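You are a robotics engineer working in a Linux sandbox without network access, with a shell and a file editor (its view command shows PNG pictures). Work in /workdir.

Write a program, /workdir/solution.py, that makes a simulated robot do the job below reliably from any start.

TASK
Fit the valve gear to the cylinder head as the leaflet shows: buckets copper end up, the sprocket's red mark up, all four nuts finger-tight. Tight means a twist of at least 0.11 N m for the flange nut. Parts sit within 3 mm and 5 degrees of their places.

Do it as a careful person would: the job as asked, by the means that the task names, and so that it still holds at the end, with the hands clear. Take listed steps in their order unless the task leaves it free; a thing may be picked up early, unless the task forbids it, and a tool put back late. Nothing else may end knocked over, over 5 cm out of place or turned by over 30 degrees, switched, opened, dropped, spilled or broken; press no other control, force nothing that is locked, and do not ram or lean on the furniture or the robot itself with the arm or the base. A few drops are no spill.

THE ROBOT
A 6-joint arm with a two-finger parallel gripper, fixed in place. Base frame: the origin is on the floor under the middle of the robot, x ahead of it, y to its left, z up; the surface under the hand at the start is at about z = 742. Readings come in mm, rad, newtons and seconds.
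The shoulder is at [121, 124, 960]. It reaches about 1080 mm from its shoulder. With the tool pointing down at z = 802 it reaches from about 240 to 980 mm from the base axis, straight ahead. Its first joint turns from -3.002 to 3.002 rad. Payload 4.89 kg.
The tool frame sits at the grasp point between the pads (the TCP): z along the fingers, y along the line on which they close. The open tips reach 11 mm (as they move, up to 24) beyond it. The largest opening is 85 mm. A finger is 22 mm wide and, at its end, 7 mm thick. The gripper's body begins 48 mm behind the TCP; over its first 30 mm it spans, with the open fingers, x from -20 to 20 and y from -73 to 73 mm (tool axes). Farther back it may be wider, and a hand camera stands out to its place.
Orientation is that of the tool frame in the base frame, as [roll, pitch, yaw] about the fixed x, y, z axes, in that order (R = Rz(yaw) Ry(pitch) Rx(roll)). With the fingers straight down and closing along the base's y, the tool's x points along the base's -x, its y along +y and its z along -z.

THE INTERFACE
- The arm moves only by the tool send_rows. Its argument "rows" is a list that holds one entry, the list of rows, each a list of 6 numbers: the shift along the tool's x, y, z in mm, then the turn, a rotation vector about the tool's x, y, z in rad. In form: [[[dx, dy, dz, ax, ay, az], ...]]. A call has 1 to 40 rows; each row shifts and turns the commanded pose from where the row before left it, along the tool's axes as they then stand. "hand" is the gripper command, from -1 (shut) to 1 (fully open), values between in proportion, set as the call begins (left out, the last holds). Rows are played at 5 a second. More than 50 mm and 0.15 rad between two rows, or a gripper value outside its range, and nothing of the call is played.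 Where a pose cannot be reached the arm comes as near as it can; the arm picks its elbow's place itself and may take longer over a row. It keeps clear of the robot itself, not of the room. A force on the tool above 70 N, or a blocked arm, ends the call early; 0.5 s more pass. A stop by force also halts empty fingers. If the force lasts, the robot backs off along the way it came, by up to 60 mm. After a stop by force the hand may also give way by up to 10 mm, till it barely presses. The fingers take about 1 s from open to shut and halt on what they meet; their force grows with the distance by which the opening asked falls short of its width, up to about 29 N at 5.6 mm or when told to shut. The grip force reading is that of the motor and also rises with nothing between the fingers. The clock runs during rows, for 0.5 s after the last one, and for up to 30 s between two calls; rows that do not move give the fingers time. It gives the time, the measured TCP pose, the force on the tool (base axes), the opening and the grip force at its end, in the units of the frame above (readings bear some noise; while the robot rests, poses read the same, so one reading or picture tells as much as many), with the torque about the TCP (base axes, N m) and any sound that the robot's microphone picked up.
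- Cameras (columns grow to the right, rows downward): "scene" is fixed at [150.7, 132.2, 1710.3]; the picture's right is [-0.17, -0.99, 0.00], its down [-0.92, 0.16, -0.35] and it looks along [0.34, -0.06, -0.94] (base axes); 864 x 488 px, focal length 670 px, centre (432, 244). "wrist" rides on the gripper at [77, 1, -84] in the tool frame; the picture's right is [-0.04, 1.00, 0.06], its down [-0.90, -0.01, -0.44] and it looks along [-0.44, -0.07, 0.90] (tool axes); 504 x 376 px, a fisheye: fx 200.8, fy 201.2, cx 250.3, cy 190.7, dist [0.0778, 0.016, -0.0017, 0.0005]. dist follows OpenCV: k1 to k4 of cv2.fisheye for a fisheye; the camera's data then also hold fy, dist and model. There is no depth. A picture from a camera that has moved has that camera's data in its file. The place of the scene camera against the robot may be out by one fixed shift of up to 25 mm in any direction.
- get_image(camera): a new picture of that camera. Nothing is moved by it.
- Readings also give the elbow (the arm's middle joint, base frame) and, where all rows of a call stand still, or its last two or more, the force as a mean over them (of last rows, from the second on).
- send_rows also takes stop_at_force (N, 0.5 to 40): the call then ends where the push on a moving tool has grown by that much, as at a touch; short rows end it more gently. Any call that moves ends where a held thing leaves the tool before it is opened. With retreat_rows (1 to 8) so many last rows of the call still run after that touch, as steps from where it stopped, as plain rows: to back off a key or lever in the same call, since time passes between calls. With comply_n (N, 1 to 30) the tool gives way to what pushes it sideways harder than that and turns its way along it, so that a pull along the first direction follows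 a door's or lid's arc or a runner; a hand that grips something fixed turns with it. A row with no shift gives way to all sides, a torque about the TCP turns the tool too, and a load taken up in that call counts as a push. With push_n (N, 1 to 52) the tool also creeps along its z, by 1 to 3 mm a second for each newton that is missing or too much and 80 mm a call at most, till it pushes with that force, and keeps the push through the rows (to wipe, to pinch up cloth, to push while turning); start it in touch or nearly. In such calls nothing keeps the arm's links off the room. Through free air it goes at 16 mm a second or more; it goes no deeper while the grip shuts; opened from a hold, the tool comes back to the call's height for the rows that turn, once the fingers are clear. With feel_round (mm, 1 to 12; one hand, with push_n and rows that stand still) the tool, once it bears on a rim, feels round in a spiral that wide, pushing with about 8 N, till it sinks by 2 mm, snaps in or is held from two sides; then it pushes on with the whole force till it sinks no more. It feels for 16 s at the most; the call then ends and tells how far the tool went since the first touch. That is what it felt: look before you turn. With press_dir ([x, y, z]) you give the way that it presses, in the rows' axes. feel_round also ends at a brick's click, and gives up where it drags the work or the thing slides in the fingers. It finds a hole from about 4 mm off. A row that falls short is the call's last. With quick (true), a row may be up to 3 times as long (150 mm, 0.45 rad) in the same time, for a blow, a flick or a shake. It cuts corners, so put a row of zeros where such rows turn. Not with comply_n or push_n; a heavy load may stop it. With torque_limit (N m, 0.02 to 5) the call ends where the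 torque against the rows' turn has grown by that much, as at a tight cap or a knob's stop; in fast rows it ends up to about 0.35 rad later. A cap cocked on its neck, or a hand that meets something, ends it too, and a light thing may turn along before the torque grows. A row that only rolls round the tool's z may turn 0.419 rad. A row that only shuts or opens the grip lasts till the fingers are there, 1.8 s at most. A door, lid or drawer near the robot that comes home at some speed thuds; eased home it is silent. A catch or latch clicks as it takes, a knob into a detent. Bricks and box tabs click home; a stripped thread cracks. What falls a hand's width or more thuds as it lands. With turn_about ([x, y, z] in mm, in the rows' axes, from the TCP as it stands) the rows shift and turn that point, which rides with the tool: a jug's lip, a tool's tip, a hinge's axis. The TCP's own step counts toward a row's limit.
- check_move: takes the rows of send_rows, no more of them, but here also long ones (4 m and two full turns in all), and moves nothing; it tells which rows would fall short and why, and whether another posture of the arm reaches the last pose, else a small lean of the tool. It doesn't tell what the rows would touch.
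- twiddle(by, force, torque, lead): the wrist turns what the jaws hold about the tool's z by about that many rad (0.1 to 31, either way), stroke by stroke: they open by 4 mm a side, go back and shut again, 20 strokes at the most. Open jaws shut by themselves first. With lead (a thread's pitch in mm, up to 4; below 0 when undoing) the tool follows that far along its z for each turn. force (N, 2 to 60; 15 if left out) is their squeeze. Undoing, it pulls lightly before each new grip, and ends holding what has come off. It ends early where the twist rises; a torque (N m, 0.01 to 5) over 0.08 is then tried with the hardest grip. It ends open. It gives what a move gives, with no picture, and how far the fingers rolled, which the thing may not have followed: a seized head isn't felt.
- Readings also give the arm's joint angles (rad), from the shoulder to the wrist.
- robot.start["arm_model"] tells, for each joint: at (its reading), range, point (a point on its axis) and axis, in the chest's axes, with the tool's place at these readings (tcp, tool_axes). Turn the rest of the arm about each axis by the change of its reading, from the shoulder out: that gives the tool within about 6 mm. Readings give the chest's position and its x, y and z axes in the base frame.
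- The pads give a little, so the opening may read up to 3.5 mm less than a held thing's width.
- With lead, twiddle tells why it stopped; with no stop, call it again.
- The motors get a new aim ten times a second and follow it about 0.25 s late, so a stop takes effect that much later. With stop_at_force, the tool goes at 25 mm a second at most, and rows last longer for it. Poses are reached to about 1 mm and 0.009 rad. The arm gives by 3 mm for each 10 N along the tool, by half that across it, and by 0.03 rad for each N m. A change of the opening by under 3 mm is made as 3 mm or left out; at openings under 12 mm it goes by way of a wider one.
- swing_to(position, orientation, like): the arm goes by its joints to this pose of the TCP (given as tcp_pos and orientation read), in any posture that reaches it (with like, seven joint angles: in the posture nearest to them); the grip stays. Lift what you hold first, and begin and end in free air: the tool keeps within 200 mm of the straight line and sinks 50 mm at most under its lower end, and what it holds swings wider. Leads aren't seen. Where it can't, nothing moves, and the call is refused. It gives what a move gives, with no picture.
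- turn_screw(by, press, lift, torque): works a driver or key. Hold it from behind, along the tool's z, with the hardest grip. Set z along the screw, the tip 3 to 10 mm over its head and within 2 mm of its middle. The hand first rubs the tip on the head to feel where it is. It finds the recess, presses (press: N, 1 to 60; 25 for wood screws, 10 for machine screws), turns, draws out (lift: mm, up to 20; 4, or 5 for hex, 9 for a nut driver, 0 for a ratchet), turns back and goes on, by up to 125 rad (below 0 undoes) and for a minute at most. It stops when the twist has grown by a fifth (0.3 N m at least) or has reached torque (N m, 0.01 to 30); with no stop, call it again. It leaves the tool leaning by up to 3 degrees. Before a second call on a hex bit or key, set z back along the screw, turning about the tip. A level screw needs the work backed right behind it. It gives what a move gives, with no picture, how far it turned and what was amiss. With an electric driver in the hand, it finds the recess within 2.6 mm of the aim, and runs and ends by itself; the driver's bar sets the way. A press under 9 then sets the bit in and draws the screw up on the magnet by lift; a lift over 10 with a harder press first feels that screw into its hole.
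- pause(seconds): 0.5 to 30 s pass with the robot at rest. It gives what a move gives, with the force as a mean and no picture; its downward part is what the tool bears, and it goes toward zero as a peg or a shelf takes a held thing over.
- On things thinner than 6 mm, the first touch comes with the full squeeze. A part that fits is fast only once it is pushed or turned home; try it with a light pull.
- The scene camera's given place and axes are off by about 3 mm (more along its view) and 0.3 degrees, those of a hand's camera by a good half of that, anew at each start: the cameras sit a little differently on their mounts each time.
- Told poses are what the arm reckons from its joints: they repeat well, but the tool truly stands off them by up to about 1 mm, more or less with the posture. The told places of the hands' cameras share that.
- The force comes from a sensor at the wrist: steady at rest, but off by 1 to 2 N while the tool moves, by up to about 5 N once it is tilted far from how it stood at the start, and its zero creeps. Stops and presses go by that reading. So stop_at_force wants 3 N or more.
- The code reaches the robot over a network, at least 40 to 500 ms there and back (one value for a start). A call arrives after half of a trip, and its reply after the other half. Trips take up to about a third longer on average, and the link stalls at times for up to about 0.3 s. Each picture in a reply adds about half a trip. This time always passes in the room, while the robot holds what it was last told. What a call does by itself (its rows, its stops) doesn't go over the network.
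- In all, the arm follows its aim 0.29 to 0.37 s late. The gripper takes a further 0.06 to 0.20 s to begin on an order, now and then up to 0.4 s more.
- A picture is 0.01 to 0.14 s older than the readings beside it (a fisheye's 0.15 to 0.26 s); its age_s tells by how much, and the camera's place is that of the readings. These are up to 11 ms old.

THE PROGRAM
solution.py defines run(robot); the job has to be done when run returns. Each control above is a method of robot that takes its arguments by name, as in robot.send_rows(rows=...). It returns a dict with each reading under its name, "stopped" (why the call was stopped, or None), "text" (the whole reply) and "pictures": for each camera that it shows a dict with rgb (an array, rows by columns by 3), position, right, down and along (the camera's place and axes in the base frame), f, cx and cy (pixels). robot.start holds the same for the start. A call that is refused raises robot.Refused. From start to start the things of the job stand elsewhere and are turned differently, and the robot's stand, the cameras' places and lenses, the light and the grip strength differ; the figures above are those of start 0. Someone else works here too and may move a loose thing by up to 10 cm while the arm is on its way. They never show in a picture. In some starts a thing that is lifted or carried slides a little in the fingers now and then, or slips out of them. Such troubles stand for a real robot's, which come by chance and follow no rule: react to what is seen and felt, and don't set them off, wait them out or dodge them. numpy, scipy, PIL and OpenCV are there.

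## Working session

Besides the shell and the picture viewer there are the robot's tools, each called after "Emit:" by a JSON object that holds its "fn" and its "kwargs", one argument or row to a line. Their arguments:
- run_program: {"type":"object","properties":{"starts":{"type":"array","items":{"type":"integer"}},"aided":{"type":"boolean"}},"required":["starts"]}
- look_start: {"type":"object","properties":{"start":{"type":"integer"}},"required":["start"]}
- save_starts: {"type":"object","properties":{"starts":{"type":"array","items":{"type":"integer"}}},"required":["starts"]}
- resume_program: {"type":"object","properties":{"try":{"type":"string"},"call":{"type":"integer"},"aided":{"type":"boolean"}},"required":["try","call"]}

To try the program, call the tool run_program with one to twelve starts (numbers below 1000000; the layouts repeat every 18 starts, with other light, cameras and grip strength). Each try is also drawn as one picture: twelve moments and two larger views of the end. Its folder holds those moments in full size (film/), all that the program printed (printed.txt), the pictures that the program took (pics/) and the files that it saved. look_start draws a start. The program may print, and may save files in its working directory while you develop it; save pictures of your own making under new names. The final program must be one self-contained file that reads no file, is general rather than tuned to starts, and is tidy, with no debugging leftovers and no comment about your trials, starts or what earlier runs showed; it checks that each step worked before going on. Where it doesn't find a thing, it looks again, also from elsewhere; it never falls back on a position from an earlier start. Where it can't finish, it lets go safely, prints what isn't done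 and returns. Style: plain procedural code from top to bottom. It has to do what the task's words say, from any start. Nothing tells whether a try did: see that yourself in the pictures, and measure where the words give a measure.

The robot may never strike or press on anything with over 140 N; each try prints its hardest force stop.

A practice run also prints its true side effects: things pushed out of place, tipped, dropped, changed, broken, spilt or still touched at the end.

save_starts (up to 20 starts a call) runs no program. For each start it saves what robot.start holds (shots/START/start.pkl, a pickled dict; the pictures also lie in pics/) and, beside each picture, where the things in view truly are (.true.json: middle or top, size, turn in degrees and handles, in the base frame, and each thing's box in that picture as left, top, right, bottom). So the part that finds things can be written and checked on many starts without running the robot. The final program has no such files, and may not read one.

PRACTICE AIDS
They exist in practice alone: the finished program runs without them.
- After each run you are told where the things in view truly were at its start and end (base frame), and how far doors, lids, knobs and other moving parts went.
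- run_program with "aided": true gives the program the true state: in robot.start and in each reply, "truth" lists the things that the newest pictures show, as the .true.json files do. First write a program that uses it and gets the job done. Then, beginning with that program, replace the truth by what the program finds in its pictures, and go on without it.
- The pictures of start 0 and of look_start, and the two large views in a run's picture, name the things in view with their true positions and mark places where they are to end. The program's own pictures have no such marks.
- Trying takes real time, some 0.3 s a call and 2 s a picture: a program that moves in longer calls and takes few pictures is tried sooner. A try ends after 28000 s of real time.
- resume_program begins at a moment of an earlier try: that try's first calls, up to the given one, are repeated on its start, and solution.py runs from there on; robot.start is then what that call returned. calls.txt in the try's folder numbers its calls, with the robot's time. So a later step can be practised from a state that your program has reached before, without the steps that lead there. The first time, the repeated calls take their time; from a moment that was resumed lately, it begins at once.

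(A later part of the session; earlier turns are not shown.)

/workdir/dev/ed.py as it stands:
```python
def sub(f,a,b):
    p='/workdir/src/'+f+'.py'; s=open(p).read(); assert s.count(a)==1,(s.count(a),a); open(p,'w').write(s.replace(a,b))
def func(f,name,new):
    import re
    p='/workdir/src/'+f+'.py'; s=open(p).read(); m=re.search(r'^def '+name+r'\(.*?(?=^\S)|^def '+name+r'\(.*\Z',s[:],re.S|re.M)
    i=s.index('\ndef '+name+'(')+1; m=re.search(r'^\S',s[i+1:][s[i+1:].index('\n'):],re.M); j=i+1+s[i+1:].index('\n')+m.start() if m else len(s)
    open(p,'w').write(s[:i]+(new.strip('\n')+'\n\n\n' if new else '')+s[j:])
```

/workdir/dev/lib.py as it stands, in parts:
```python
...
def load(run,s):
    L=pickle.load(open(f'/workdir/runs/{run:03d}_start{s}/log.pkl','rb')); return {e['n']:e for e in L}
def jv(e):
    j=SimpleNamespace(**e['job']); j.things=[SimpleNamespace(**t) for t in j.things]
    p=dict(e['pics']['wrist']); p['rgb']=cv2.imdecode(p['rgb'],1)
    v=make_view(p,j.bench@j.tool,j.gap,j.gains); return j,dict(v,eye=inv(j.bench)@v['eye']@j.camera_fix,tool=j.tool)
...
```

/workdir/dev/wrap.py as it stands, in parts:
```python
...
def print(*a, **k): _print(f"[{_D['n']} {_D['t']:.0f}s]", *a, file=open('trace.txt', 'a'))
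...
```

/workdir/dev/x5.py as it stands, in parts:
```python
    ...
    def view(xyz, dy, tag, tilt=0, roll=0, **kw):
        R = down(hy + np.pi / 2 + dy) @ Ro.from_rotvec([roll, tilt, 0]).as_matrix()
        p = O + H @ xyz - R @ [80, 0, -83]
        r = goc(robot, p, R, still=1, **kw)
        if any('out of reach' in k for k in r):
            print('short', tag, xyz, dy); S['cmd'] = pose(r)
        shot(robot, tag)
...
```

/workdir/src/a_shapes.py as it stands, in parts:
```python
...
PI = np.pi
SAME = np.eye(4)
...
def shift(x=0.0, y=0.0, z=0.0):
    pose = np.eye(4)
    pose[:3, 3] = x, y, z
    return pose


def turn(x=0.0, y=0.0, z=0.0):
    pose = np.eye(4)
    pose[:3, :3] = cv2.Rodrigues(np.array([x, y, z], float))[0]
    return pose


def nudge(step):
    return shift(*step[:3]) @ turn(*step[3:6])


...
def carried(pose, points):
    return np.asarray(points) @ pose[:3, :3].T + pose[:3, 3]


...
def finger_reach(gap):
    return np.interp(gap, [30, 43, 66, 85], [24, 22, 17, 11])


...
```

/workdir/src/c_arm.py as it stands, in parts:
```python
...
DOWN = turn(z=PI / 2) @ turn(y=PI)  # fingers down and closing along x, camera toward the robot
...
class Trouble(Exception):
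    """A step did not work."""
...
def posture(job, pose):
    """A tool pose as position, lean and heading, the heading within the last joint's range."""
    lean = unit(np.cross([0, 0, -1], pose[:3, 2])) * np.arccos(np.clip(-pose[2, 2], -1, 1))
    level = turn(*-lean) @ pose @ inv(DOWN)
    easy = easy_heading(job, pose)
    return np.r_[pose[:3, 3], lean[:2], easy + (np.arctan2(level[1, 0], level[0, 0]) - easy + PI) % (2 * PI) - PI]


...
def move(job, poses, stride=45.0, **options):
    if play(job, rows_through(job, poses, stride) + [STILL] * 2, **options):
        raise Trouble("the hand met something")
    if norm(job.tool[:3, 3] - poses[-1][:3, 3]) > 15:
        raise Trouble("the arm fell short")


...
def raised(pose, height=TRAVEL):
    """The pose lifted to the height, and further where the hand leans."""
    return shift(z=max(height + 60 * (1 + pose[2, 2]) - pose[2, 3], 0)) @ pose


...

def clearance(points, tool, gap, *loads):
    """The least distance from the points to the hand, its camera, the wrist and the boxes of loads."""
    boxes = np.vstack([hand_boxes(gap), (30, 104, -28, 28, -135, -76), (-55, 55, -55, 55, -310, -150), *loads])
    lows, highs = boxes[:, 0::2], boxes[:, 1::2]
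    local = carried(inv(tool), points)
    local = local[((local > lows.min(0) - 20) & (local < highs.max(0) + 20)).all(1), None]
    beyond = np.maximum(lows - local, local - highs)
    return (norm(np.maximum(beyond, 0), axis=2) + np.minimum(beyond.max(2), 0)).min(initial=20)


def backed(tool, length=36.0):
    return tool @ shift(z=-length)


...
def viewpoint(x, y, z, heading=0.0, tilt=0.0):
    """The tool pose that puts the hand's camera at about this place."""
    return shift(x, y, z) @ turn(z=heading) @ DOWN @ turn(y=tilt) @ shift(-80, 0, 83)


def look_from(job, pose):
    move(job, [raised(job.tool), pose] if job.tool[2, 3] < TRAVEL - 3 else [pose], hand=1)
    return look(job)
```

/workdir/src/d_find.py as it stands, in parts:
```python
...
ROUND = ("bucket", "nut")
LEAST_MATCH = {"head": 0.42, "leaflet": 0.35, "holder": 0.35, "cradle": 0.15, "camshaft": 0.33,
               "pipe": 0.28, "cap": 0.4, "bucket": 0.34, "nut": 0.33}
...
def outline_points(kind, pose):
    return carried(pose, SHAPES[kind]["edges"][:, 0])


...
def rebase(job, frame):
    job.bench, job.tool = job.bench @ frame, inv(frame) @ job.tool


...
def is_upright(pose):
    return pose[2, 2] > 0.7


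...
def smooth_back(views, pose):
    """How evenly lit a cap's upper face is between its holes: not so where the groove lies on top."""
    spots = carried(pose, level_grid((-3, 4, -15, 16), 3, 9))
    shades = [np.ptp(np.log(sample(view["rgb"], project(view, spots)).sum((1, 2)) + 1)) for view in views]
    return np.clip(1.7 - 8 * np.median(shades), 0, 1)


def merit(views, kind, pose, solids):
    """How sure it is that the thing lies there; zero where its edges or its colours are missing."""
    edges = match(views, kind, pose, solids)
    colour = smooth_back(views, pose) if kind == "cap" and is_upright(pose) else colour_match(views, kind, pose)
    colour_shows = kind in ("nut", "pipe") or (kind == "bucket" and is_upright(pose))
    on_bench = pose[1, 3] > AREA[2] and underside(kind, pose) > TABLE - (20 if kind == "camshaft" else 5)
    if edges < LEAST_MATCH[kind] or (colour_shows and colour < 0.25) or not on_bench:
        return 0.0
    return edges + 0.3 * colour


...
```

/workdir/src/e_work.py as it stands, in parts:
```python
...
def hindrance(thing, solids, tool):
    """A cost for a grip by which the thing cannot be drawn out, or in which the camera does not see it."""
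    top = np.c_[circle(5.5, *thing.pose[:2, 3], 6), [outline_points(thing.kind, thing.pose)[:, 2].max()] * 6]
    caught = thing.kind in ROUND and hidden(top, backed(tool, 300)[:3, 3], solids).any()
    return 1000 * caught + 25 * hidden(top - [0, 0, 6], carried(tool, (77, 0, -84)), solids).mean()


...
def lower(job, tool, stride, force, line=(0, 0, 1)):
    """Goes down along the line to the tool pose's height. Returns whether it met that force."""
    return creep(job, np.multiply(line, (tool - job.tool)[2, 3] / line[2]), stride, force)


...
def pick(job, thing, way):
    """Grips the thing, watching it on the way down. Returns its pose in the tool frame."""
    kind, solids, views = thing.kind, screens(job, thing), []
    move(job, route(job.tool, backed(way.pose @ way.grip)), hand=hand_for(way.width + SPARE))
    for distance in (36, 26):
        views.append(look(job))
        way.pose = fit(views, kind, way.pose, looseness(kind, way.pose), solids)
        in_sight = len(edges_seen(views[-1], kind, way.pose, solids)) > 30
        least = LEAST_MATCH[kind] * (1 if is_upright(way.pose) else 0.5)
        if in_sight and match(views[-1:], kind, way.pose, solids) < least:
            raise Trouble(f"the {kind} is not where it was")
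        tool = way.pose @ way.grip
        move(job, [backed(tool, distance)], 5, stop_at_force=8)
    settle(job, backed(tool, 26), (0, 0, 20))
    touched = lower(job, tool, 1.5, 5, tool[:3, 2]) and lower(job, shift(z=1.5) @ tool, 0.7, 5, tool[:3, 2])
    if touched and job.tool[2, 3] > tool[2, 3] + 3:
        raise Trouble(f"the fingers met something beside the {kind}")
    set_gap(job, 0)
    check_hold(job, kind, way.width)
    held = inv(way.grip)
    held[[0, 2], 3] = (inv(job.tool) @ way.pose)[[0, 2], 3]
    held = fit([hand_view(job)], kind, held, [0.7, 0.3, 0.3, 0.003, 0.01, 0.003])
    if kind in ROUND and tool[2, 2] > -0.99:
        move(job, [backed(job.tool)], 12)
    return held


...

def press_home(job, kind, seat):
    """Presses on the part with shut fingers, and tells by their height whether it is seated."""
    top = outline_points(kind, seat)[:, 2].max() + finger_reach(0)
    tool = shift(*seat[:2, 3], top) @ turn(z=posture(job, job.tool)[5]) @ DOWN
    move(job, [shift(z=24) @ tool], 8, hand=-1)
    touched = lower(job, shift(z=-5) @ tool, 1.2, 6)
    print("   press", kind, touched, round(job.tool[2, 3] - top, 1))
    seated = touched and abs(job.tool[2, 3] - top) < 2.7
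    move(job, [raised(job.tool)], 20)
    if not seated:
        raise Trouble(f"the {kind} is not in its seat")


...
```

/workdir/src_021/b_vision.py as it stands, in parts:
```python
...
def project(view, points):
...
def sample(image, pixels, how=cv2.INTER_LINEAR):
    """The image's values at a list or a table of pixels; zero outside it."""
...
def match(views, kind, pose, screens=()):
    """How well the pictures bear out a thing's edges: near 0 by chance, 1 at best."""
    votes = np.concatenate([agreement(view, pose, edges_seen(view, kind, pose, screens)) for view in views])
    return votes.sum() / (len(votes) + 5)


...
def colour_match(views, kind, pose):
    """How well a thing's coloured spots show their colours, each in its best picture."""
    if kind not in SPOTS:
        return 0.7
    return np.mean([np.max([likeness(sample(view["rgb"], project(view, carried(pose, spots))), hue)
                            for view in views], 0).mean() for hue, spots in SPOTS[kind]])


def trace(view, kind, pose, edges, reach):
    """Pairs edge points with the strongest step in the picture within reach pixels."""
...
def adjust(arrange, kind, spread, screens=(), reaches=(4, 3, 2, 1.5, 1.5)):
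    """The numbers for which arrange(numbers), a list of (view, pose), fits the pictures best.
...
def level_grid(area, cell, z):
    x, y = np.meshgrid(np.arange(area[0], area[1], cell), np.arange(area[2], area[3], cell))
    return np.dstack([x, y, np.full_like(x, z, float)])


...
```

```bash
cd /workdir && for d in runs/02[012]* runs/017*; do echo "${d##*/} $(grep -m1 calibrate $d/trace.txt | sed -E 's/.*fix//; s/gains.*//') $(grep -E 'press (bucket|cap)' $d/trace.txt | awk '{printf "%s ", $NF}')"; done | sed -E 's/ +/ /g; s/\[ /[/g; s/_start/ /'; grep calibrate runs/02[12]_start110/trace.txt | cut -c1-200
```

```text
020 100 [-2.5 3.5 -2. ] [-0.2 0.1 -0.2] 0.6 0.5 0.5 0.6 0.0 0.3 
020 37 [0.1 -0.9 -2.1] [-0.3 0.2 0.1] 0.5 0.5 0.4 0.4 0.2 -0.0 
020 42 [-1.4 0.8 -2.6] [0.2 0.3 0.2] 0.7 0.7 0.8 0.6 0.4 0.5 
020 44 [-0. 0.3 -0.4] [-0.3 0.3 -0.1] 1.5 1.4 1.5 1.4 0.9 1.0 
020 49 [-0.3 1.3 1.4] [-0.3 0.1 -0. ] 0.3 0.2 0.3 0.6 -0.2 0.3 
020 53 [-0.2 -1.5 1.5] [0. 0.3 0. ] 1.8 1.9 2.1 2.3 1.5 1.5 
021 110 [0.1 -1. -0. ] [-0.3 0.2 0.3] 0.7 1.0 1.0 1.1 0.3 0.2 
021 111 [0. 0.4 -4.9] [-0.4 0.2 -0.2] 0.4 0.6 0.7 0.8 0.2 0.2 
021 112 [-2.3 -0.6 0.5] [-0.2 0.3 -0. ] 1.8 2.0 2.0 2.0 1.4 1.5 
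021 113 [1.5 1.2 -0.9] [-0.3 0.2 0. ] 0.4 0.7 0.6 0.7 0.2 0.2 
021 114 [-0.5 -0.6 -1.3] [-0.1 0.1 0.2] 1.2 1.3 1.4 1.3 0.7 0.7 
021 115 [0.7 1.9 -1.8] [-0.2 -0.1 -0. ] 0.4 0.8 0.8 0.6 0.3 0.1 
021 116 [0.4 -0.6 0.5] [-0.1 0.3 -0.1] 0.8 0.9 0.7 0.9 0.4 0.6 
021 117 [1.2 -0.3 0.2] [-0.3 0.1 0.2] 1.1 0.8 0.8 0.8 0.3 0.4 
021 118 [0.3 -0.3 -3.3] [-0.1 0.4 -0.2] 0.7 0.9 0.9 0.9 0.3 0.5 
021 119 [1.2 -1.1 -2.4] [-0.4 -0.1 0.1] 0.4 0.3 0.4 0.4 -0.1 -0.2 
021 120 [0.6 -0.6 2.5] [-0.1 0.1 -0.1] 1.4 1.3 1.3 1.3 0.9 0.9 
021 121 [0.3 0.7 2.1] [-0.3 -0. -0.2] 1.0 1.0 1.0 0.9 0.5 0.5 
022 104 [0.7 -1.9 0.4] [-0.2 0.5 0.1] 1.0 1.3 1.4 1.4 1.5 1.2 
022 110 [-0.2 -1.5 1.4] [-0.2 0.3 0.2] 2.7 2.7 2.7 2.5 2.5 2.4 2.2 1.9 
022 111 [0. 0.7 -5.4] [-0.4 0.2 -0.2] 0.1 0.3 0.3 0.2 -0.3 0.1 
022 119 [1.2 -0.9 -2.5] [-0.4 -0.1 0.1] 0.1 -0.1 0.2 0.0 -0.4 -0.6 
017 100 [-2.4 3.9 -2.3] [-0.2 0.1 -0.2] 0.3 0.5 0.4 0.2 
017 101 [0.3 1.5 1.5] [-0.2 0.1 0.3] 1.5 1.6 1.6 
017 102 [1.7 0.6 1.2] [-0.2 0. -0.1] 0.9 1.1 1.2 1.2 0.3 0.7 
017 103 [0.3 0.2 -1.3] [-0.3 0.1 0.1] 1.3 1.3 1.3 1.5 0.8 1.0 
017 104 [0.8 -1.6 -0.2] [-0.2 0.5 0.2] 0.5 0.6 0.7 0.8 0.1 0.1 
017 105 [-0.2 1. -2.3] [-0.3 0.3 0.2] 0.3 0.3 0.4 0.4 0.0 -0.2 
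017 106 [0.8 0.5 -0.5] [-0.2 0.2 -0.1] 0.8 0.7 1.0 0.9 0.4 0.2 
017 107 [-0.1 -0.4 0.4] [0. 0.4 -0. ] 1.2 1.1 1.1 1.0 0.7 0.4 
017 108 [0.4 -1.3 1.3] [-0. 0.1 0.1] 0.1 -0.0 0.2 0.2 -0.4 -0.4 
017 109 [2.1 0.1 -1.6] [-0.3 -0.2 -0.1] 0.3 0.3 0.7 0.7 0.2 0.3 
runs/021_start110/trace.txt:[17 28s]    calibrate [ 367.  -514.6  796.2] [  -0.     0.  -142.1] fix [ 0.1 -1.  -0. ] [-0.3  0.2  0.3] gains [1.03 0.99 0.98]
runs/022_start110/trace.txt:[17 27s]    calibrate [ 367.2 -514.6  794.5] [   0.    -0.1 -142. ] fix [-0.2 -1.5  1.4] [-0.2  0.3  0.2] gains [1.03 0.99 0.98]
```

```bash
cd /workdir && cat > dev/q.py <<'E'
from ed import *
sub('c_arm','''def clearance(''','''def feel_face(job, spot):
    """Presses lightly on a spot with shut fingers. Returns how much higher than that they came to rest."""
    tool = shift(*spot) @ turn(z=posture(job, job.tool)[5]) @ backed(DOWN, finger_reach(0))
    move(job, [backed(tool, 24)], 8, hand=-1)
    lower(job, backed(tool, -8), 1.2, 6)
    rise = job.tool[2, 3] - tool[2, 3]
    move(job, [raised(job.tool)], 20)
    return rise


def clearance(''')
func('e_work','press_home','''
def press_home(job, kind, seat):
    rise = feel_face(job, (*seat[:2, 3], outline_points(kind, seat)[:, 2].max()))
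    print("   press", kind, round(rise, 1))
    if abs(rise) > 2.7:
        raise Trouble(f"the {kind} is not in its seat")
''')
func('d_find','calibrate','''
def head_and_camera(views, head, height_spread):
    """The head's pose and the camera's offset on the hand with which the pictures agree."""
    def arrange(values):
        return [(dict(view, eye=view["eye"] @ nudge(values[6:])), head @ nudge(values)) for view in views]

    values = adjust(arrange, "head", [5, 5, height_spread, 0.002, 0.002, 0.05, 4, 4, 4, 0.01, 0.01, 0.01],
                    reaches=(7, 6, 5, 4, 3, 3, 2, 1.5, 1.5, 1.5))
    if min(match([view], "head", pose) for view, pose in arrange(values)) < LEAST_MATCH["head"]:
        raise Trouble("the pictures of the head do not agree")
    return head @ nudge(values), nudge(values[6:])


def calibrate(job):
    """Measures the head's pose, the camera's seat on the hand and the colour of the light."""
    move(job, [viewpoint(0, -80, 393)])
    views = [look_from(job, viewpoint(*spot)) for spot in (
        (0, -60, 290), (0, -10, 190), (-20, 0, 190, -1.57), (-90, 0, 170, -1.57, -0.3),
        (20, 0, 190, 1.57), (90, 0, 170, 1.57, -0.3), (0, -140, 200))]
    head, _ = head_and_camera(views, SAME, 10)
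    move(job, [raised(head @ shift(y=-15) @ DOWN)], hand=-1)
    rise = feel_face(job, carried(head, (0, -15, 0)))
    if abs(rise) > 6:
        raise Trouble("the head is not felt where it is seen")
    head, job.camera_fix = head_and_camera(views, shift(z=rise) @ head, 0)
    face = carried(head, level_grid((-8, 8, -30, 30), 4, 0))
    grey = sample(views[0]["rgb"], project(dict(views[0], eye=views[0]["eye"] @ job.camera_fix), face)).mean((0, 1))
    job.gains = grey.mean() / grey
    rebase(job, head)
    job.things = [SimpleNamespace(kind="head", pose=SAME, loose=False)]
''')
sub('d_find','''    colour = smooth_back(views, pose) if kind == "cap" and is_upright(pose) else colour_match(views, kind, pose)
''','''    colour = smooth_back(views, pose) if kind == "cap" and is_upright(pose) else colour_match(views, kind, pose)
    if kind == "bucket" and is_upright(pose @ turn(y=PI)):
        colour = -colour_match(views, kind, pose @ turn(y=PI))
''')
sub('e_work','caught = thing.kind in ROUND and','caught = thing.kind == "nut" and')
sub('e_work','    if kind in ROUND and tool[2, 2] > -0.99:\n','    # A nut is small enough to lie under something, so it leaves by the way the fingers came.\n    if kind == "nut" and tool[2, 2] > -0.99:\n')
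E
cd dev && python3 q.py && cd .. && cat > dev/q2.py <<'E'
exec(open('/workdir/dev/lib.py').read())
import re
for run,s in ((22,110),(21,110),(21,112),(20,53),(21,111),(21,119),(21,120),(21,113)):
    L=load(run,s); E=[e for e in L.values() if 'pics' in e and not e['job']['things']][-7:]; V=[jv(e)[1] for e in E]
    press=np.mean([float(l.split()[-1]) for l in open(f'runs/{run:03d}_start{s}/trace.txt') if 'press cap' in l])
    h,f=head_and_camera(V,SAME,10); h2,f2=head_and_camera(V,shift(z=press)@h,0)
    print(run,s,h[:3,3],f[:3,3],round(press,1),(h2-h)[:3,3],f2[:3,3],min(match([dict(v,eye=v['eye']@f2)],'head',h2) for v in V).round(2))
E
python3 dev/q2.py
```

```text
22 110 [-2.23  0.83 -3.1 ] [-0.23 -1.48  1.38] 2.0 [0.01 0.04 2.05] [-0.02 -0.31 -0.42] 0.63
21 110 [-2.16  0.65 -1.13] [ 0.12 -1.02 -0.04] 0.2 [0.   0.01 0.25] [ 0.14 -0.83 -0.26] 0.64
21 112 [ 0.23  1.34 -2.21] [-2.29 -0.55  0.47] 1.4 [-0.01  0.04  1.45] [-2.32  0.28 -0.78] 0.72
20 53 [-1.93 -0.57 -3.41] [-0.22 -1.5   1.52] 1.5 [-0.01  0.03  1.5 ] [-0.18 -0.82  0.23] 0.69
21 111 [-1.16  1.78  4.39] [ 0.03  0.4  -4.89] 0.2 [0.  0.  0.2] [ 0.04  0.54 -5.05] 0.69
21 119 [-0.65  0.82  0.69] [ 1.16 -1.12 -2.36] -0.2 [-0.   -0.01 -0.15] [ 1.15 -1.21 -2.22] 0.7
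21 120 [-1.28  1.21 -1.72] [ 0.61 -0.56  2.52] 0.9 [0.   0.02 0.9 ] [ 0.6  -0.13  1.78] 0.71
21 113 [-3.41  3.3   0.14] [ 1.55  1.18 -0.88] 0.2 [ 0.   -0.01  0.2 ] [ 1.53  1.32 -1.04] 0.66
```

```bash
cd /workdir && cat dev/build.sh && wc -l src/*.py
```

```text
cd /workdir; cat src/*.py > solution.py; [ "$1" = final ] || cat dev/wrap.py $1 >> solution.py; python3 -m py_compile solution.py; rm -rf __pycache__; wc -l solution.py
  225 src/a_shapes.py
  248 src/b_vision.py
  164 src/c_arm.py
  339 src/d_find.py
  479 src/e_work.py
 1455 total
```

```bash
cd /workdir && cat src/a_shapes.py src/b_vision.py
```

```text
"""Fits the valve gear to the cylinder head: buckets, oil pipe, camshaft, caps, nuts.

Lengths are in mm and poses are 4 x 4 matrices. Once the head is found, all poses are in the
bench frame: its origin is the middle of the head's top face, x runs along the camshaft's
seat and y points away from the robot.
"""
from types import SimpleNamespace

import cv2
import numpy as np
from numpy.linalg import inv, norm
from scipy.spatial import cKDTree
from scipy.spatial.transform import Rotation

PI = np.pi
SAME = np.eye(4)
TABLE, PLATE = -52.0, -46.5


# ---------------------------------------------------------------- poses

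def shift(x=0.0, y=0.0, z=0.0):
    pose = np.eye(4)
    pose[:3, 3] = x, y, z
    return pose


def turn(x=0.0, y=0.0, z=0.0):
    pose = np.eye(4)
    pose[:3, :3] = cv2.Rodrigues(np.array([x, y, z], float))[0]
    return pose


def nudge(step):
    return shift(*step[:3]) @ turn(*step[3:6])


def turn_of(pose):
    return Rotation.from_matrix(pose[:3, :3]).as_rotvec()


def carried(pose, points):
    return np.asarray(points) @ pose[:3, :3].T + pose[:3, 3]


def unit(vectors):
    return vectors / (norm(vectors, axis=-1, keepdims=True) + 1e-9)


# ---------------------------------------------------------------- shapes
# A shape has convex solids, each a list of planes, and edge samples, each made of a point,
# a tangent and the normals of the two faces that meet there.

ALONG_X = turn(*[2 * PI / 3 / 3 ** 0.5] * 3)


def circle(radius, x=0.0, y=0.0, corners=24):
    angles = np.arange(corners) * 2 * PI / corners
    return np.c_[x + radius * np.cos(angles), y + radius * np.sin(angles)]


def oblong(x0, x1, y0, y1):
    return np.array([[x0, y0], [x1, y0], [x1, y1], [x0, y1]], float)


def mark(outline, z, facing=1):
    """The border of a hole or of a darker patch on a face that looks up or down."""
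    sides = np.roll(outline, -1, 0) - outline
    ends = np.r_[0, np.cumsum(norm(sides, axis=1))]
    count = max(12, int(ends[-1] / 2))
    way = (np.arange(count) + 0.5) * ends[-1] / count
    side = np.searchsorted(ends, way) - 1
    edges = np.zeros((count, 4, 3))
    edges[:, 1, :2] = unit(sides)[side]
    edges[:, 0, :2] = outline[side] + edges[:, 1, :2] * (way - ends[side])[:, None]
    edges[:, 0, 2] = z
    edges[:, 1] *= facing
    edges[:, 2, 2] = facing
    return {"edges": edges, "solids": []}


def prism(outline, low, high):
    """A convex, counter-clockwise outline drawn out along z."""
    up = np.array([0.0, 0.0, 1.0])
    corners = np.c_[outline, np.zeros(len(outline))]
    normals = np.cross(unit(np.roll(corners, -1, 0) - corners), up)
    rims = np.vstack([mark(outline, low, -1)["edges"], mark(outline, high)["edges"]])
    rims[:, 3] = np.cross(rims[:, 1], rims[:, 2])
    heights = np.linspace(low, high, int((high - low) / 2) + 2)[1:-1]
    posts = [[corner + z * up, up, normals[i - 1], normals[i]]
             for i, corner in enumerate(corners) for z in heights]
    planes = np.vstack([np.c_[normals, (normals * corners).sum(1)], [0, 0, 1, high], [0, 0, -1, -low]])
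    return {"edges": np.vstack([rims, np.reshape(posts, (-1, 4, 3))]), "solids": [planes]}


def block(x0, x1, y0, y1, z0, z1):
    return prism(oblong(x0, x1, y0, y1), z0, z1)


def top_of(shape):
    heights = shape["edges"][:, 0, 2]
    return dict(shape, edges=shape["edges"][heights == heights.max()])


def bulk_of(shape):
    return dict(shape, edges=shape["edges"][:0])


def joined(shapes):
    return {"edges": np.vstack([shape["edges"] for shape in shapes]),
            "solids": [solid for shape in shapes for solid in shape["solids"]]}


def posed(pose, shape):
    edges = shape["edges"] @ pose[:3, :3].T
    edges[:, 0] += pose[:3, 3]
    solids = []
    for planes in shape["solids"]:
        normals = planes[:, :3] @ pose[:3, :3].T
        solids.append(np.c_[normals, planes[:, 3] + normals @ pose[:3, 3]])
    return {"edges": edges, "solids": solids}


BORES = (-75.0, -25.0, 25.0, 75.0)
STUDS = [(x, y) for x in (-50.0, 50.0) for y in (-24.0, 24.0)]


def head_shape():
    shapes = [top_of(block(-97.2, 97.2, -41, 53.4, -46, 0)), top_of(block(-124, 124, -61.5, 61.5, TABLE, PLATE)),
              bulk_of(block(-97, 97, -53, -41, -40, -8))]
    shapes += [mark(circle(14, x), 0) for x in BORES]
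    shapes += [mark(circle(3.6, x, 44.3), 0) for x in (-20, 20)]
    shapes += [bulk_of(block(x - 8, x + 8, -10, 10, 0, 15)) for x in (-50, 50)]
    for x, y in STUDS:
        shapes.append(top_of(block(x - 8, x + 8, *sorted(np.sign(y) * np.array([9.3, 33])), 0, 22)))
        shapes.append(prism(circle(3.85, x, y, 16), 20, 51))
        shapes.append(top_of(prism(circle(5.3, np.sign(x) * 115, np.sign(y) * 52.5, 12), -46, -42)))
    return joined(shapes)


def bucket_shape():
    return joined([prism(circle(12.9, corners=32), -13.5, 13.5), mark(circle(10.6), 13.5), mark(circle(11), -13.5, -1)])


def pipe_shape():
    shapes = [block(-10.5, 10.5, -5.6, 5.6, 14, 29)]
    for side in (-1, 1):
        path = np.array([(20, -17), (20, 13.7), (17.7, 19.2), (11.5, 22), (9, 22)]) * [side, 1]
        for (x, z), (dx, dz) in zip(path, np.diff(path, axis=0)):
            tube = prism(circle(2.6, corners=16), 0, np.hypot(dx, dz))
            tube["edges"] = tube["edges"][tube["edges"][:, 1, 2] > 0]
            shapes.append(posed(shift(x, 0, z) @ turn(y=np.arctan2(dx, dz)), tube))
        shapes.append(prism(circle(2.3, 20 * side, corners=16), -28, -16))
    return joined(shapes)


def camshaft_shape():
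    lobe = np.vstack([circle(4.7, 11.2, corners=18)[[-2, -1, 0, 1, 2]], circle(11.3)[4:21]])
    shapes = [prism(circle(7.4), -89.5, 113.5), prism(circle(26), 106, 113), block(-2.7, 2.7, 10, 27.5, 105.5, 113.5)]
    shapes += [prism(circle(8.9), x - 9, x + 9) for x in (-50, 50)]
    shapes += [prism(circle(11.3), x - 1.3, x + 1.3) for x in (39.5, 60.5)]
    shapes += [posed(turn(z=nose), prism(lobe, x - 6, x + 6)) for x, nose in zip(BORES, (0.63, 2.59, 2.86, 0.46))]
    return posed(ALONG_X, joined(shapes))


def cap_shape():
    cap = joined([block(-8, 8, -33, 33, -9, 9)]
                 + [mark(circle(4.2, 0, y), 9 * side, side) for y in (-24, 24) for side in (-1, 1)])
    points = cap["edges"][:, 0]
    arcs = posed(ALONG_X, prism(circle(9.3, 0, -9), -8, 8))["edges"]
    lips = block(-8, 8, -9.3, 9.3, -9, 0)["edges"]
    groove = np.vstack([arcs[(abs(arcs[:, 2, 0]) > 0.9) & (arcs[:, 0, 2] > -9)],
                        lips[(lips[:, 2, 2] < 0) & (lips[:, 1, 0] != 0)]]) * [[1], [1], [1], [-1]]
    return {"edges": np.vstack([cap["edges"][(abs(points[:, 1]) > 9.3) | (points[:, 2] > -8.9)], groove]),
            "solids": [block(-8, 8, y0, y1, z0, 9)["solids"][0] for y0, y1, z0 in ((-33, -9, -9), (-33, 33, 0), (9, 33, -9))]}


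def nut_shape():
    return joined([prism(circle(8.3), -7, -5), prism(circle(6.7), -5.5, 7),
                   mark(circle(3.4), 7), mark(circle(3.4), -7, -1)])


def stand_shape(length, width, height, saddles=()):
    """A wooden block, bolted down by two tabs."""
    shapes = [block(-length / 2, length / 2, -width / 2, width / 2, 0, height)]
    tab = [top_of(block(-11, 11, width / 2, width / 2 + 20, 0, 3)), top_of(prism(circle(4.5, 0, width / 2 + 10), 3, 7))]
    cheek = np.array([(-1, height), (20, height), (20, 37), (14, 37), (-1, 22)], float)
    half = joined(tab + [posed(ALONG_X, prism(cheek, x - 6, x + 6)) for x in saddles])
    return joined(shapes + [half, posed(turn(z=PI), half)])


def leaflet_shape():
    """The lower border of a sheet that leans back from its foot and is lighter than the bench."""
    edges = mark(oblong(-210, 210, 0, 290)[::-1], 0)["edges"]
    return posed(LEAFLET_LEAN, dict(block(-210, 210, 0, 290, -150, 0), edges=edges[edges[:, 0, 1] < 150]))


LEAFLET_LEAN = turn(x=1.105)
SHAPES = {"head": head_shape(), "bucket": bucket_shape(), "pipe": pipe_shape(), "camshaft": camshaft_shape(),
          "cap": cap_shape(), "nut": nut_shape(), "holder": stand_shape(70, 28, 16),
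          "cradle": stand_shape(138, 42, 6, (-50, 50)), "leaflet": leaflet_shape()}

RED, COPPER, WOOD, BRASS, BLUE = 0.1, 0.72, 0.9, 1.28, -2.2
SPOTS = {"bucket": [(COPPER, np.c_[circle(7, corners=4), [13.5] * 4])],
         "nut": [(BRASS, np.c_[circle(5.2, corners=6), [5] * 6])],
         "pipe": [(COPPER, np.array([(x, 0, z) for x, z in ((-18, 19), (-14, 21.5), (14, 21.5), (18, 19))])),
                  (BRASS, np.c_[oblong(-6, 6, -3, 3), [25] * 4])],
         "camshaft": [(RED, np.array([(109.5, 0, 26)]))],
         "cradle": [(WOOD, np.c_[oblong(-15, 15, -16, 16), [6] * 4]), (BLUE, np.c_[oblong(-8, 8, -35, 35), [3] * 4])]}


def finger_reach(gap):
    return np.interp(gap, [30, 43, 66, 85], [24, 22, 17, 11])


def hand_boxes(gap):
    """Boxes (x0, x1, y0, y1, z0, z1) round the fingers and the gripper's body, in the tool frame."""
    tip, half = finger_reach(gap), gap / 2
    boxes = [(-38, 38, -64, 64, -150, -75), (-20, 20, -half - 20, half + 20, -75, -48)]
    for thick, width, z0, z1 in ((7, 11, tip - 6, tip), (14, 11, tip - 40, tip - 6),
                                 (32, 18, tip - 62, tip - 40), (min(46, 74 - half), 20, -75, tip - 62)):
        boxes += [(-width, width, half, half + thick, z0, z1), (-width, width, -half - thick, -half, z0, z1)]
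    return np.array(boxes)


# ---------------------------------------------------------------- pictures

def make_view(picture, tool=None, gap=85.0, gains=1.0):
    """A picture with its camera's pose and a mask of where it shows the room."""
    view = {key: picture[key] for key in ("f", "cx", "cy")}
    view.update(fy=picture.get("fy", picture["f"]), dist=picture.get("dist"), eye=SAME)
    rgb = np.asarray(picture["rgb"], np.float32)
    view["rgb"] = cv2.GaussianBlur(rgb, (0, 0), 0.6) * np.float32(gains * 100 / max(np.median(rgb), 10))
    eye = shift(*picture["position"])
    eye[:3, :3] = Rotation.from_matrix(np.array([picture[k] for k in ("right", "down", "along")]).T).as_matrix()
    clear = np.zeros(rgb.shape[:2], np.uint8)
    clear[3:-3, 3:-3] = 1
    if tool is not None:
        clear *= cv2.circle(np.zeros_like(clear), (int(view["cx"]), int(view["cy"])), rgb.shape[1] // 2 - 6, 1, -1)
        view["mount"] = inv(tool) @ eye
        for box in hand_boxes(gap):
            spots = np.stack(np.meshgrid(*[np.linspace(*span, 5) for span in box.reshape(3, 2)]), -1)
            pixels = project(view, carried(inv(view["mount"]), spots.reshape(-1, 3)))
            cv2.fillConvexPoly(clear, cv2.convexHull(np.round(pixels).astype(np.int32)), 0)
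    view.update(eye=eye, tool=tool, clear=clear, field=edge_field(view["rgb"]))
    return view


def project(view, points):
    q = (points - view["eye"][:3, 3]) @ view["eye"][:3, :3]
    if view["dist"] is None:
        scale = 1 / np.maximum(q[..., 2], 1)
    else:
        off = np.hypot(q[..., 0], q[..., 1]) + 1e-9
        angle = np.arctan2(off, q[..., 2])
        scale = angle * np.polyval([*view["dist"][::-1], 1], angle ** 2) / off
    return np.stack([view["cx"] + view["f"] * q[..., 0] * scale, view["cy"] + view["fy"] * q[..., 1] * scale], -1)


def sample(image, pixels, how=cv2.INTER_LINEAR):
    """The image's values at a list or a table of pixels; zero outside it."""
    if pixels.size == 0:
        return np.zeros(pixels.shape[:-1] + image.shape[2:], image.dtype)
    if pixels.ndim == 2:
        return sample(image, pixels[None], how)[0]
    return cv2.remap(image, pixels.astype(np.float32), None, how)


def edge_field(rgb, blur=0.7):
    """Edge directions as vectors at twice their angle, of length near 1 on clear edges."""
    logs = np.log(np.maximum(rgb, 0) + 25)
    gx, gy = cv2.Scharr(logs, -1, 1, 0) / 32, cv2.Scharr(logs, -1, 0, 1) / 32
    mean = np.full((1, 3), 1 / 3)
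    xx, yy, xy = [cv2.GaussianBlur(cv2.transform(p, mean), (0, 0), blur) for p in (gx * gx, gy * gy, gx * gy)]
    return np.dstack([xx - yy, 2 * xy]) / (xx + yy + 0.03 ** 2)[..., None]


def doubled(directions):
    x, y = np.moveaxis(unit(directions), -1, 0)
    return np.stack([x * x - y * y, 2 * x * y], -1)


def hidden(points, eye, solids):
    """Which points have one of the solids between them and the eye."""
    if not solids or not len(points):
        return np.zeros(len(points), bool)
    planes = np.vstack(solids)
    firsts = np.cumsum([0] + [len(solid) for solid in solids[:-1]])
    room = planes[:, 3] - 0.15 - points @ planes[:, :3].T
    rate = (eye - points) @ planes[:, :3].T + 1e-9
    enter = np.maximum.reduceat(np.where(rate < 0, room / rate, 0), firsts, 1)
    leave = np.minimum.reduceat(np.where(rate > 0, room / rate, 1), firsts, 1)
    return (np.maximum(enter, 0) < np.minimum(leave, 1)).any(1)


def edges_facing(kind, pose, eye):
    """The edges, in the thing's own frame, that show from the eye."""
    edges = SHAPES[kind]["edges"]
    eye = carried(inv(pose), eye)
    front = np.einsum("nk,nfk->nf", eye - edges[:, 0], edges[:, 2:]) > 0
    sharp = (edges[:, 2] * edges[:, 3]).sum(1) < 0.7
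    end_on = abs((unit(eye - edges[:, 0]) * edges[:, 1]).sum(1)) > 0.95
    edges = edges[front.any(1) & (sharp | ~front.all(1)) & ~end_on]
    return edges[~hidden(edges[:, 0], eye, SHAPES[kind]["solids"])]


def edges_seen(view, kind, pose, screens):
    edges = edges_facing(kind, pose, view["eye"][:3, 3])
    points = carried(pose, edges[:, 0])
    clear = sample(view["clear"], project(view, points), cv2.INTER_NEAREST) > 0
    return edges[clear & ~hidden(points, view["eye"][:3, 3], screens)]


def edge_pixels(view, pose, edges):
    """Where edges lie in a picture, and the directions across them."""
    pixels = project(view, carried(pose, edges[:, 0]))
    along = project(view, carried(pose, edges[:, 0] + 0.2 * edges[:, 1])) - pixels
    return pixels, unit(along[:, ::-1] * [1, -1])


def agreement(view, pose, edges):
    pixels, across = edge_pixels(view, pose, edges)
    votes = (sample(view["field"], pixels) * doubled(across)).sum(1)
    inside, outside = [sample(view["rgb"], pixels + side * across)[:, 1:].sum(1) for side in (0.5, -0.5)]
    return np.where((inside > 1.15 * outside) & ~edges[:, 3].any(1), -abs(votes), votes)


def match(views, kind, pose, screens=()):
    """How well the pictures bear out a thing's edges: near 0 by chance, 1 at best."""
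    votes = np.concatenate([agreement(view, pose, edges_seen(view, kind, pose, screens)) for view in views])
    return votes.sum() / (len(votes) + 5)


def tints(rgb):
    """Colours as complex numbers: how much redder than green, and how much greener than blue."""
    logs = np.log(np.maximum(rgb, 0) + 10)
    return logs[..., 0] - logs[..., 1] + 1j * (logs[..., 1] - logs[..., 2])


def likeness(rgb, hue):
    tint = tints(rgb)
    return np.minimum(abs(tint) / 0.65, 1) ** 2 * np.exp(-((np.angle(tint) - hue) / 0.3) ** 2)


def colour_match(views, kind, pose):
    """How well a thing's coloured spots show their colours, each in its best picture."""
    if kind not in SPOTS:
        return 0.7
    return np.mean([np.max([likeness(sample(view["rgb"], project(view, carried(pose, spots))), hue)
                            for view in views], 0).mean() for hue, spots in SPOTS[kind]])


def trace(view, kind, pose, edges, reach):
    """Pairs edge points with the strongest step in the picture within reach pixels."""
    pixels, across = edge_pixels(view, pose, edges)
    offsets = np.arange(-reach - 1, reach + 1.01, 0.25)
    values = sample(view["rgb"], pixels[:, None] + offsets[:, None] * across[:, None], cv2.INTER_CUBIC)
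    if kind == "pipe":
        # The tube's sheen is a greater step in brightness than its outline, so go by colour.
        values -= 0.8 * values.mean(2, keepdims=True)
    changes, offsets = values[:, 4:] - values[:, :-4], offsets[3:-3]
    is_mark = ~edges[:, 3].any(1)
    steps = norm(changes, axis=2) * ~(is_mark[:, None] & (changes[..., 1:].sum(2) > 0))
    before, here, after = steps[:, :-2], steps[:, 1:-1], steps[:, 2:]
    peaks = np.sqrt(here) * ((here >= before) & (here >= after) & (here > 5)) / (1 + (offsets / reach) ** 2)
    found = peaks.max(1) > 0
    at = np.arange(len(edges)), peaks.argmax(1)
    fine = 0.125 * (before[at] - after[at]) / np.minimum(before[at] - 2 * here[at] + after[at], -1e-6)
    pixels = pixels + (offsets[at[1]] + fine)[:, None] * across
    return edges[found, 0], pixels[found], across[found]


def misfit(view, pose, traced):
    points, pixels, across = traced
    return ((project(view, carried(pose, points)) - pixels) * across).sum(1)


def adjust(arrange, kind, spread, screens=(), reaches=(4, 3, 2, 1.5, 1.5)):
    """The numbers for which arrange(numbers), a list of (view, pose), fits the pictures best.

    spread tells how far from zero each number is likely to be; where it is zero, the number stays.
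    """
    basis = np.diag(np.array(spread, float))[np.nonzero(spread)]
    values = np.zeros(len(basis))
    for stage, reach in enumerate(reaches):
        pairs = arrange(values @ basis)
        if stage % 3 == 0:
            edges = [edges_seen(view, kind, pose, screens) for view, pose in pairs]
        traces = [trace(view, kind, pose, seen, reach) for (view, pose), seen in zip(pairs, edges)]
        errors = np.array([np.concatenate([misfit(*pair, traced) for pair, traced in zip(arrange(v @ basis), traces)])
                           for v in [values, *(values + 0.001 * np.eye(len(basis)))]])
        slopes = (errors[1:] - errors[0]) / 0.001
        step = np.zeros(len(basis))
        for _ in range(8):
            weighted = slopes / (1 + ((errors[0] + step @ slopes) / (reach / 4)) ** 2)
            step = -np.linalg.solve(weighted @ slopes.T + np.eye(len(basis)), weighted @ errors[0] + values)
        values += step
    return values @ basis


def stirred(pose, step):
    """The pose shifted along, and turned in place about, the axes of the frame that it is given in."""
    return shift(*pose[:3, 3]) @ nudge(step) @ shift(*-pose[:3, 3]) @ pose


def fit(views, kind, pose, spread, screens=(), reaches=(4, 3, 2, 1.5, 1.5)):
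    step = adjust(lambda v: [(view, stirred(pose, v)) for view in views], kind, spread, screens, reaches)
    return stirred(pose, step)


def level_grid(area, cell, z):
    x, y = np.meshgrid(np.arange(area[0], area[1], cell), np.arange(area[2], area[3], cell))
    return np.dstack([x, y, np.full_like(x, z, float)])


def from_above(views, area, cell, z, work=np.copy):
    """A map of the level z; each cell comes from the picture that looks most squarely down on it."""
    grid = level_grid(area, cell, z)
    chart, best = None, np.full(grid.shape[:2], np.inf)
    for view in views:
        pixels = project(view, grid)
        layer = work(cv2.remap(view["rgb"], pixels.astype(np.float32), None, cv2.INTER_LINEAR,
                               borderMode=cv2.BORDER_REPLICATE))
        chart = np.zeros_like(layer) if chart is None else chart
        slant = np.hypot(grid[..., 0] - view["eye"][0, 3], grid[..., 1] - view["eye"][1, 3])
        better = (slant < best) & (sample(view["clear"], pixels, cv2.INTER_NEAREST) > 0)
        chart[better], best[better] = layer[better], slant[better]
    return chart


def sweep(views, kind, rest, area, count, headings=(0, 2 * PI), cell=1.5):
    """The likeliest poses of a thing that lies like rest, anywhere in the area, turned any way."""
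    edges = edges_facing(kind, rest, rest[:3, 3] + [0.1, 0.1, 400])
    edges = edges[np.random.default_rng(0).permutation(len(edges))[:200]]
    points = carried(rest, edges[:, 0])
    wanted = doubled(edges[:, 1] @ rest[:2, :3].T) @ [-1, 1j]
    radius = norm(points[:, :2], axis=1).max() + 3
    margin = int(radius / cell) + 2
    wide = np.array(area) + margin * cell * np.array([-1, 1, -1, 1])
    layer = np.unique(np.round((points[:, 2].max() - points[:, 2]) / (4 * cell)), return_inverse=True)[1]
    charts = [from_above(views, wide, cell, points[layer == i, 2].mean(), edge_field).view(np.complex64)[..., 0]
              for i in range(layer.max() + 1)]
    busy = cv2.dilate(abs(charts[np.bincount(layer).argmax()]), np.ones((int(30 / cell),) * 2)) > 0.6
    row, column = np.nonzero(busy[margin:-margin, margin:-margin])
    for hue, spots in SPOTS.get(kind, ()):
        spots = carried(rest, spots)
        points = np.vstack([spots, points])
        wanted = np.r_[[4.0] * len(spots), wanted]
        layer = np.r_[[len(charts)] * len(spots), layer]
        charts.append(likeness(from_above(views, wide, cell, spots[:, 2].mean()), hue))
    turning = 2 * (np.arange(len(points)) >= len(points) - len(edges))
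    columns, charts, found = busy.shape[1], np.array(charts, np.complex64).ravel(), []
    for heading in np.linspace(*headings, int(np.ptp(headings) * radius / (2.5 * cell)) + 1, endpoint=False):
        offsets = np.round(carried(turn(z=heading), points)[:, :2] / cell).astype(int) @ [1, columns] + layer * busy.size
        weights = (wanted * np.exp(-1j * turning * heading)).astype(np.complex64)
        cells = (row + margin) * columns + column + margin
        scores = np.zeros(len(cells), np.float32)
        for i, (offset, weight) in enumerate(zip(offsets, weights)):
            scores += (charts[cells + offset] * weight).real
            if i % 32 == 31 and len(cells) > 200 * count:
                keep = np.argpartition(-scores, len(cells) // 8)[:len(cells) // 8]
                cells, scores = cells[keep], scores[keep]
        found.append(np.c_[scores, wide[0] + cells % columns * cell, wide[2] + cells // columns * cell,
                           np.full(len(cells), heading)])
    found, poses = np.vstack(found), []
    while len(found) and len(poses) < count:
        _, x, y, heading = found[found[:, 0].argmax()]
        poses.append(shift(x, y) @ turn(z=heading) @ rest)
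        other_way = (np.cos(found[:, 3] - heading) < 0.5) & (np.ptp(headings) > 4)
        found = found[(np.hypot(found[:, 1] - x, found[:, 2] - y) > 7 * cell) | other_way]
    return poses
```

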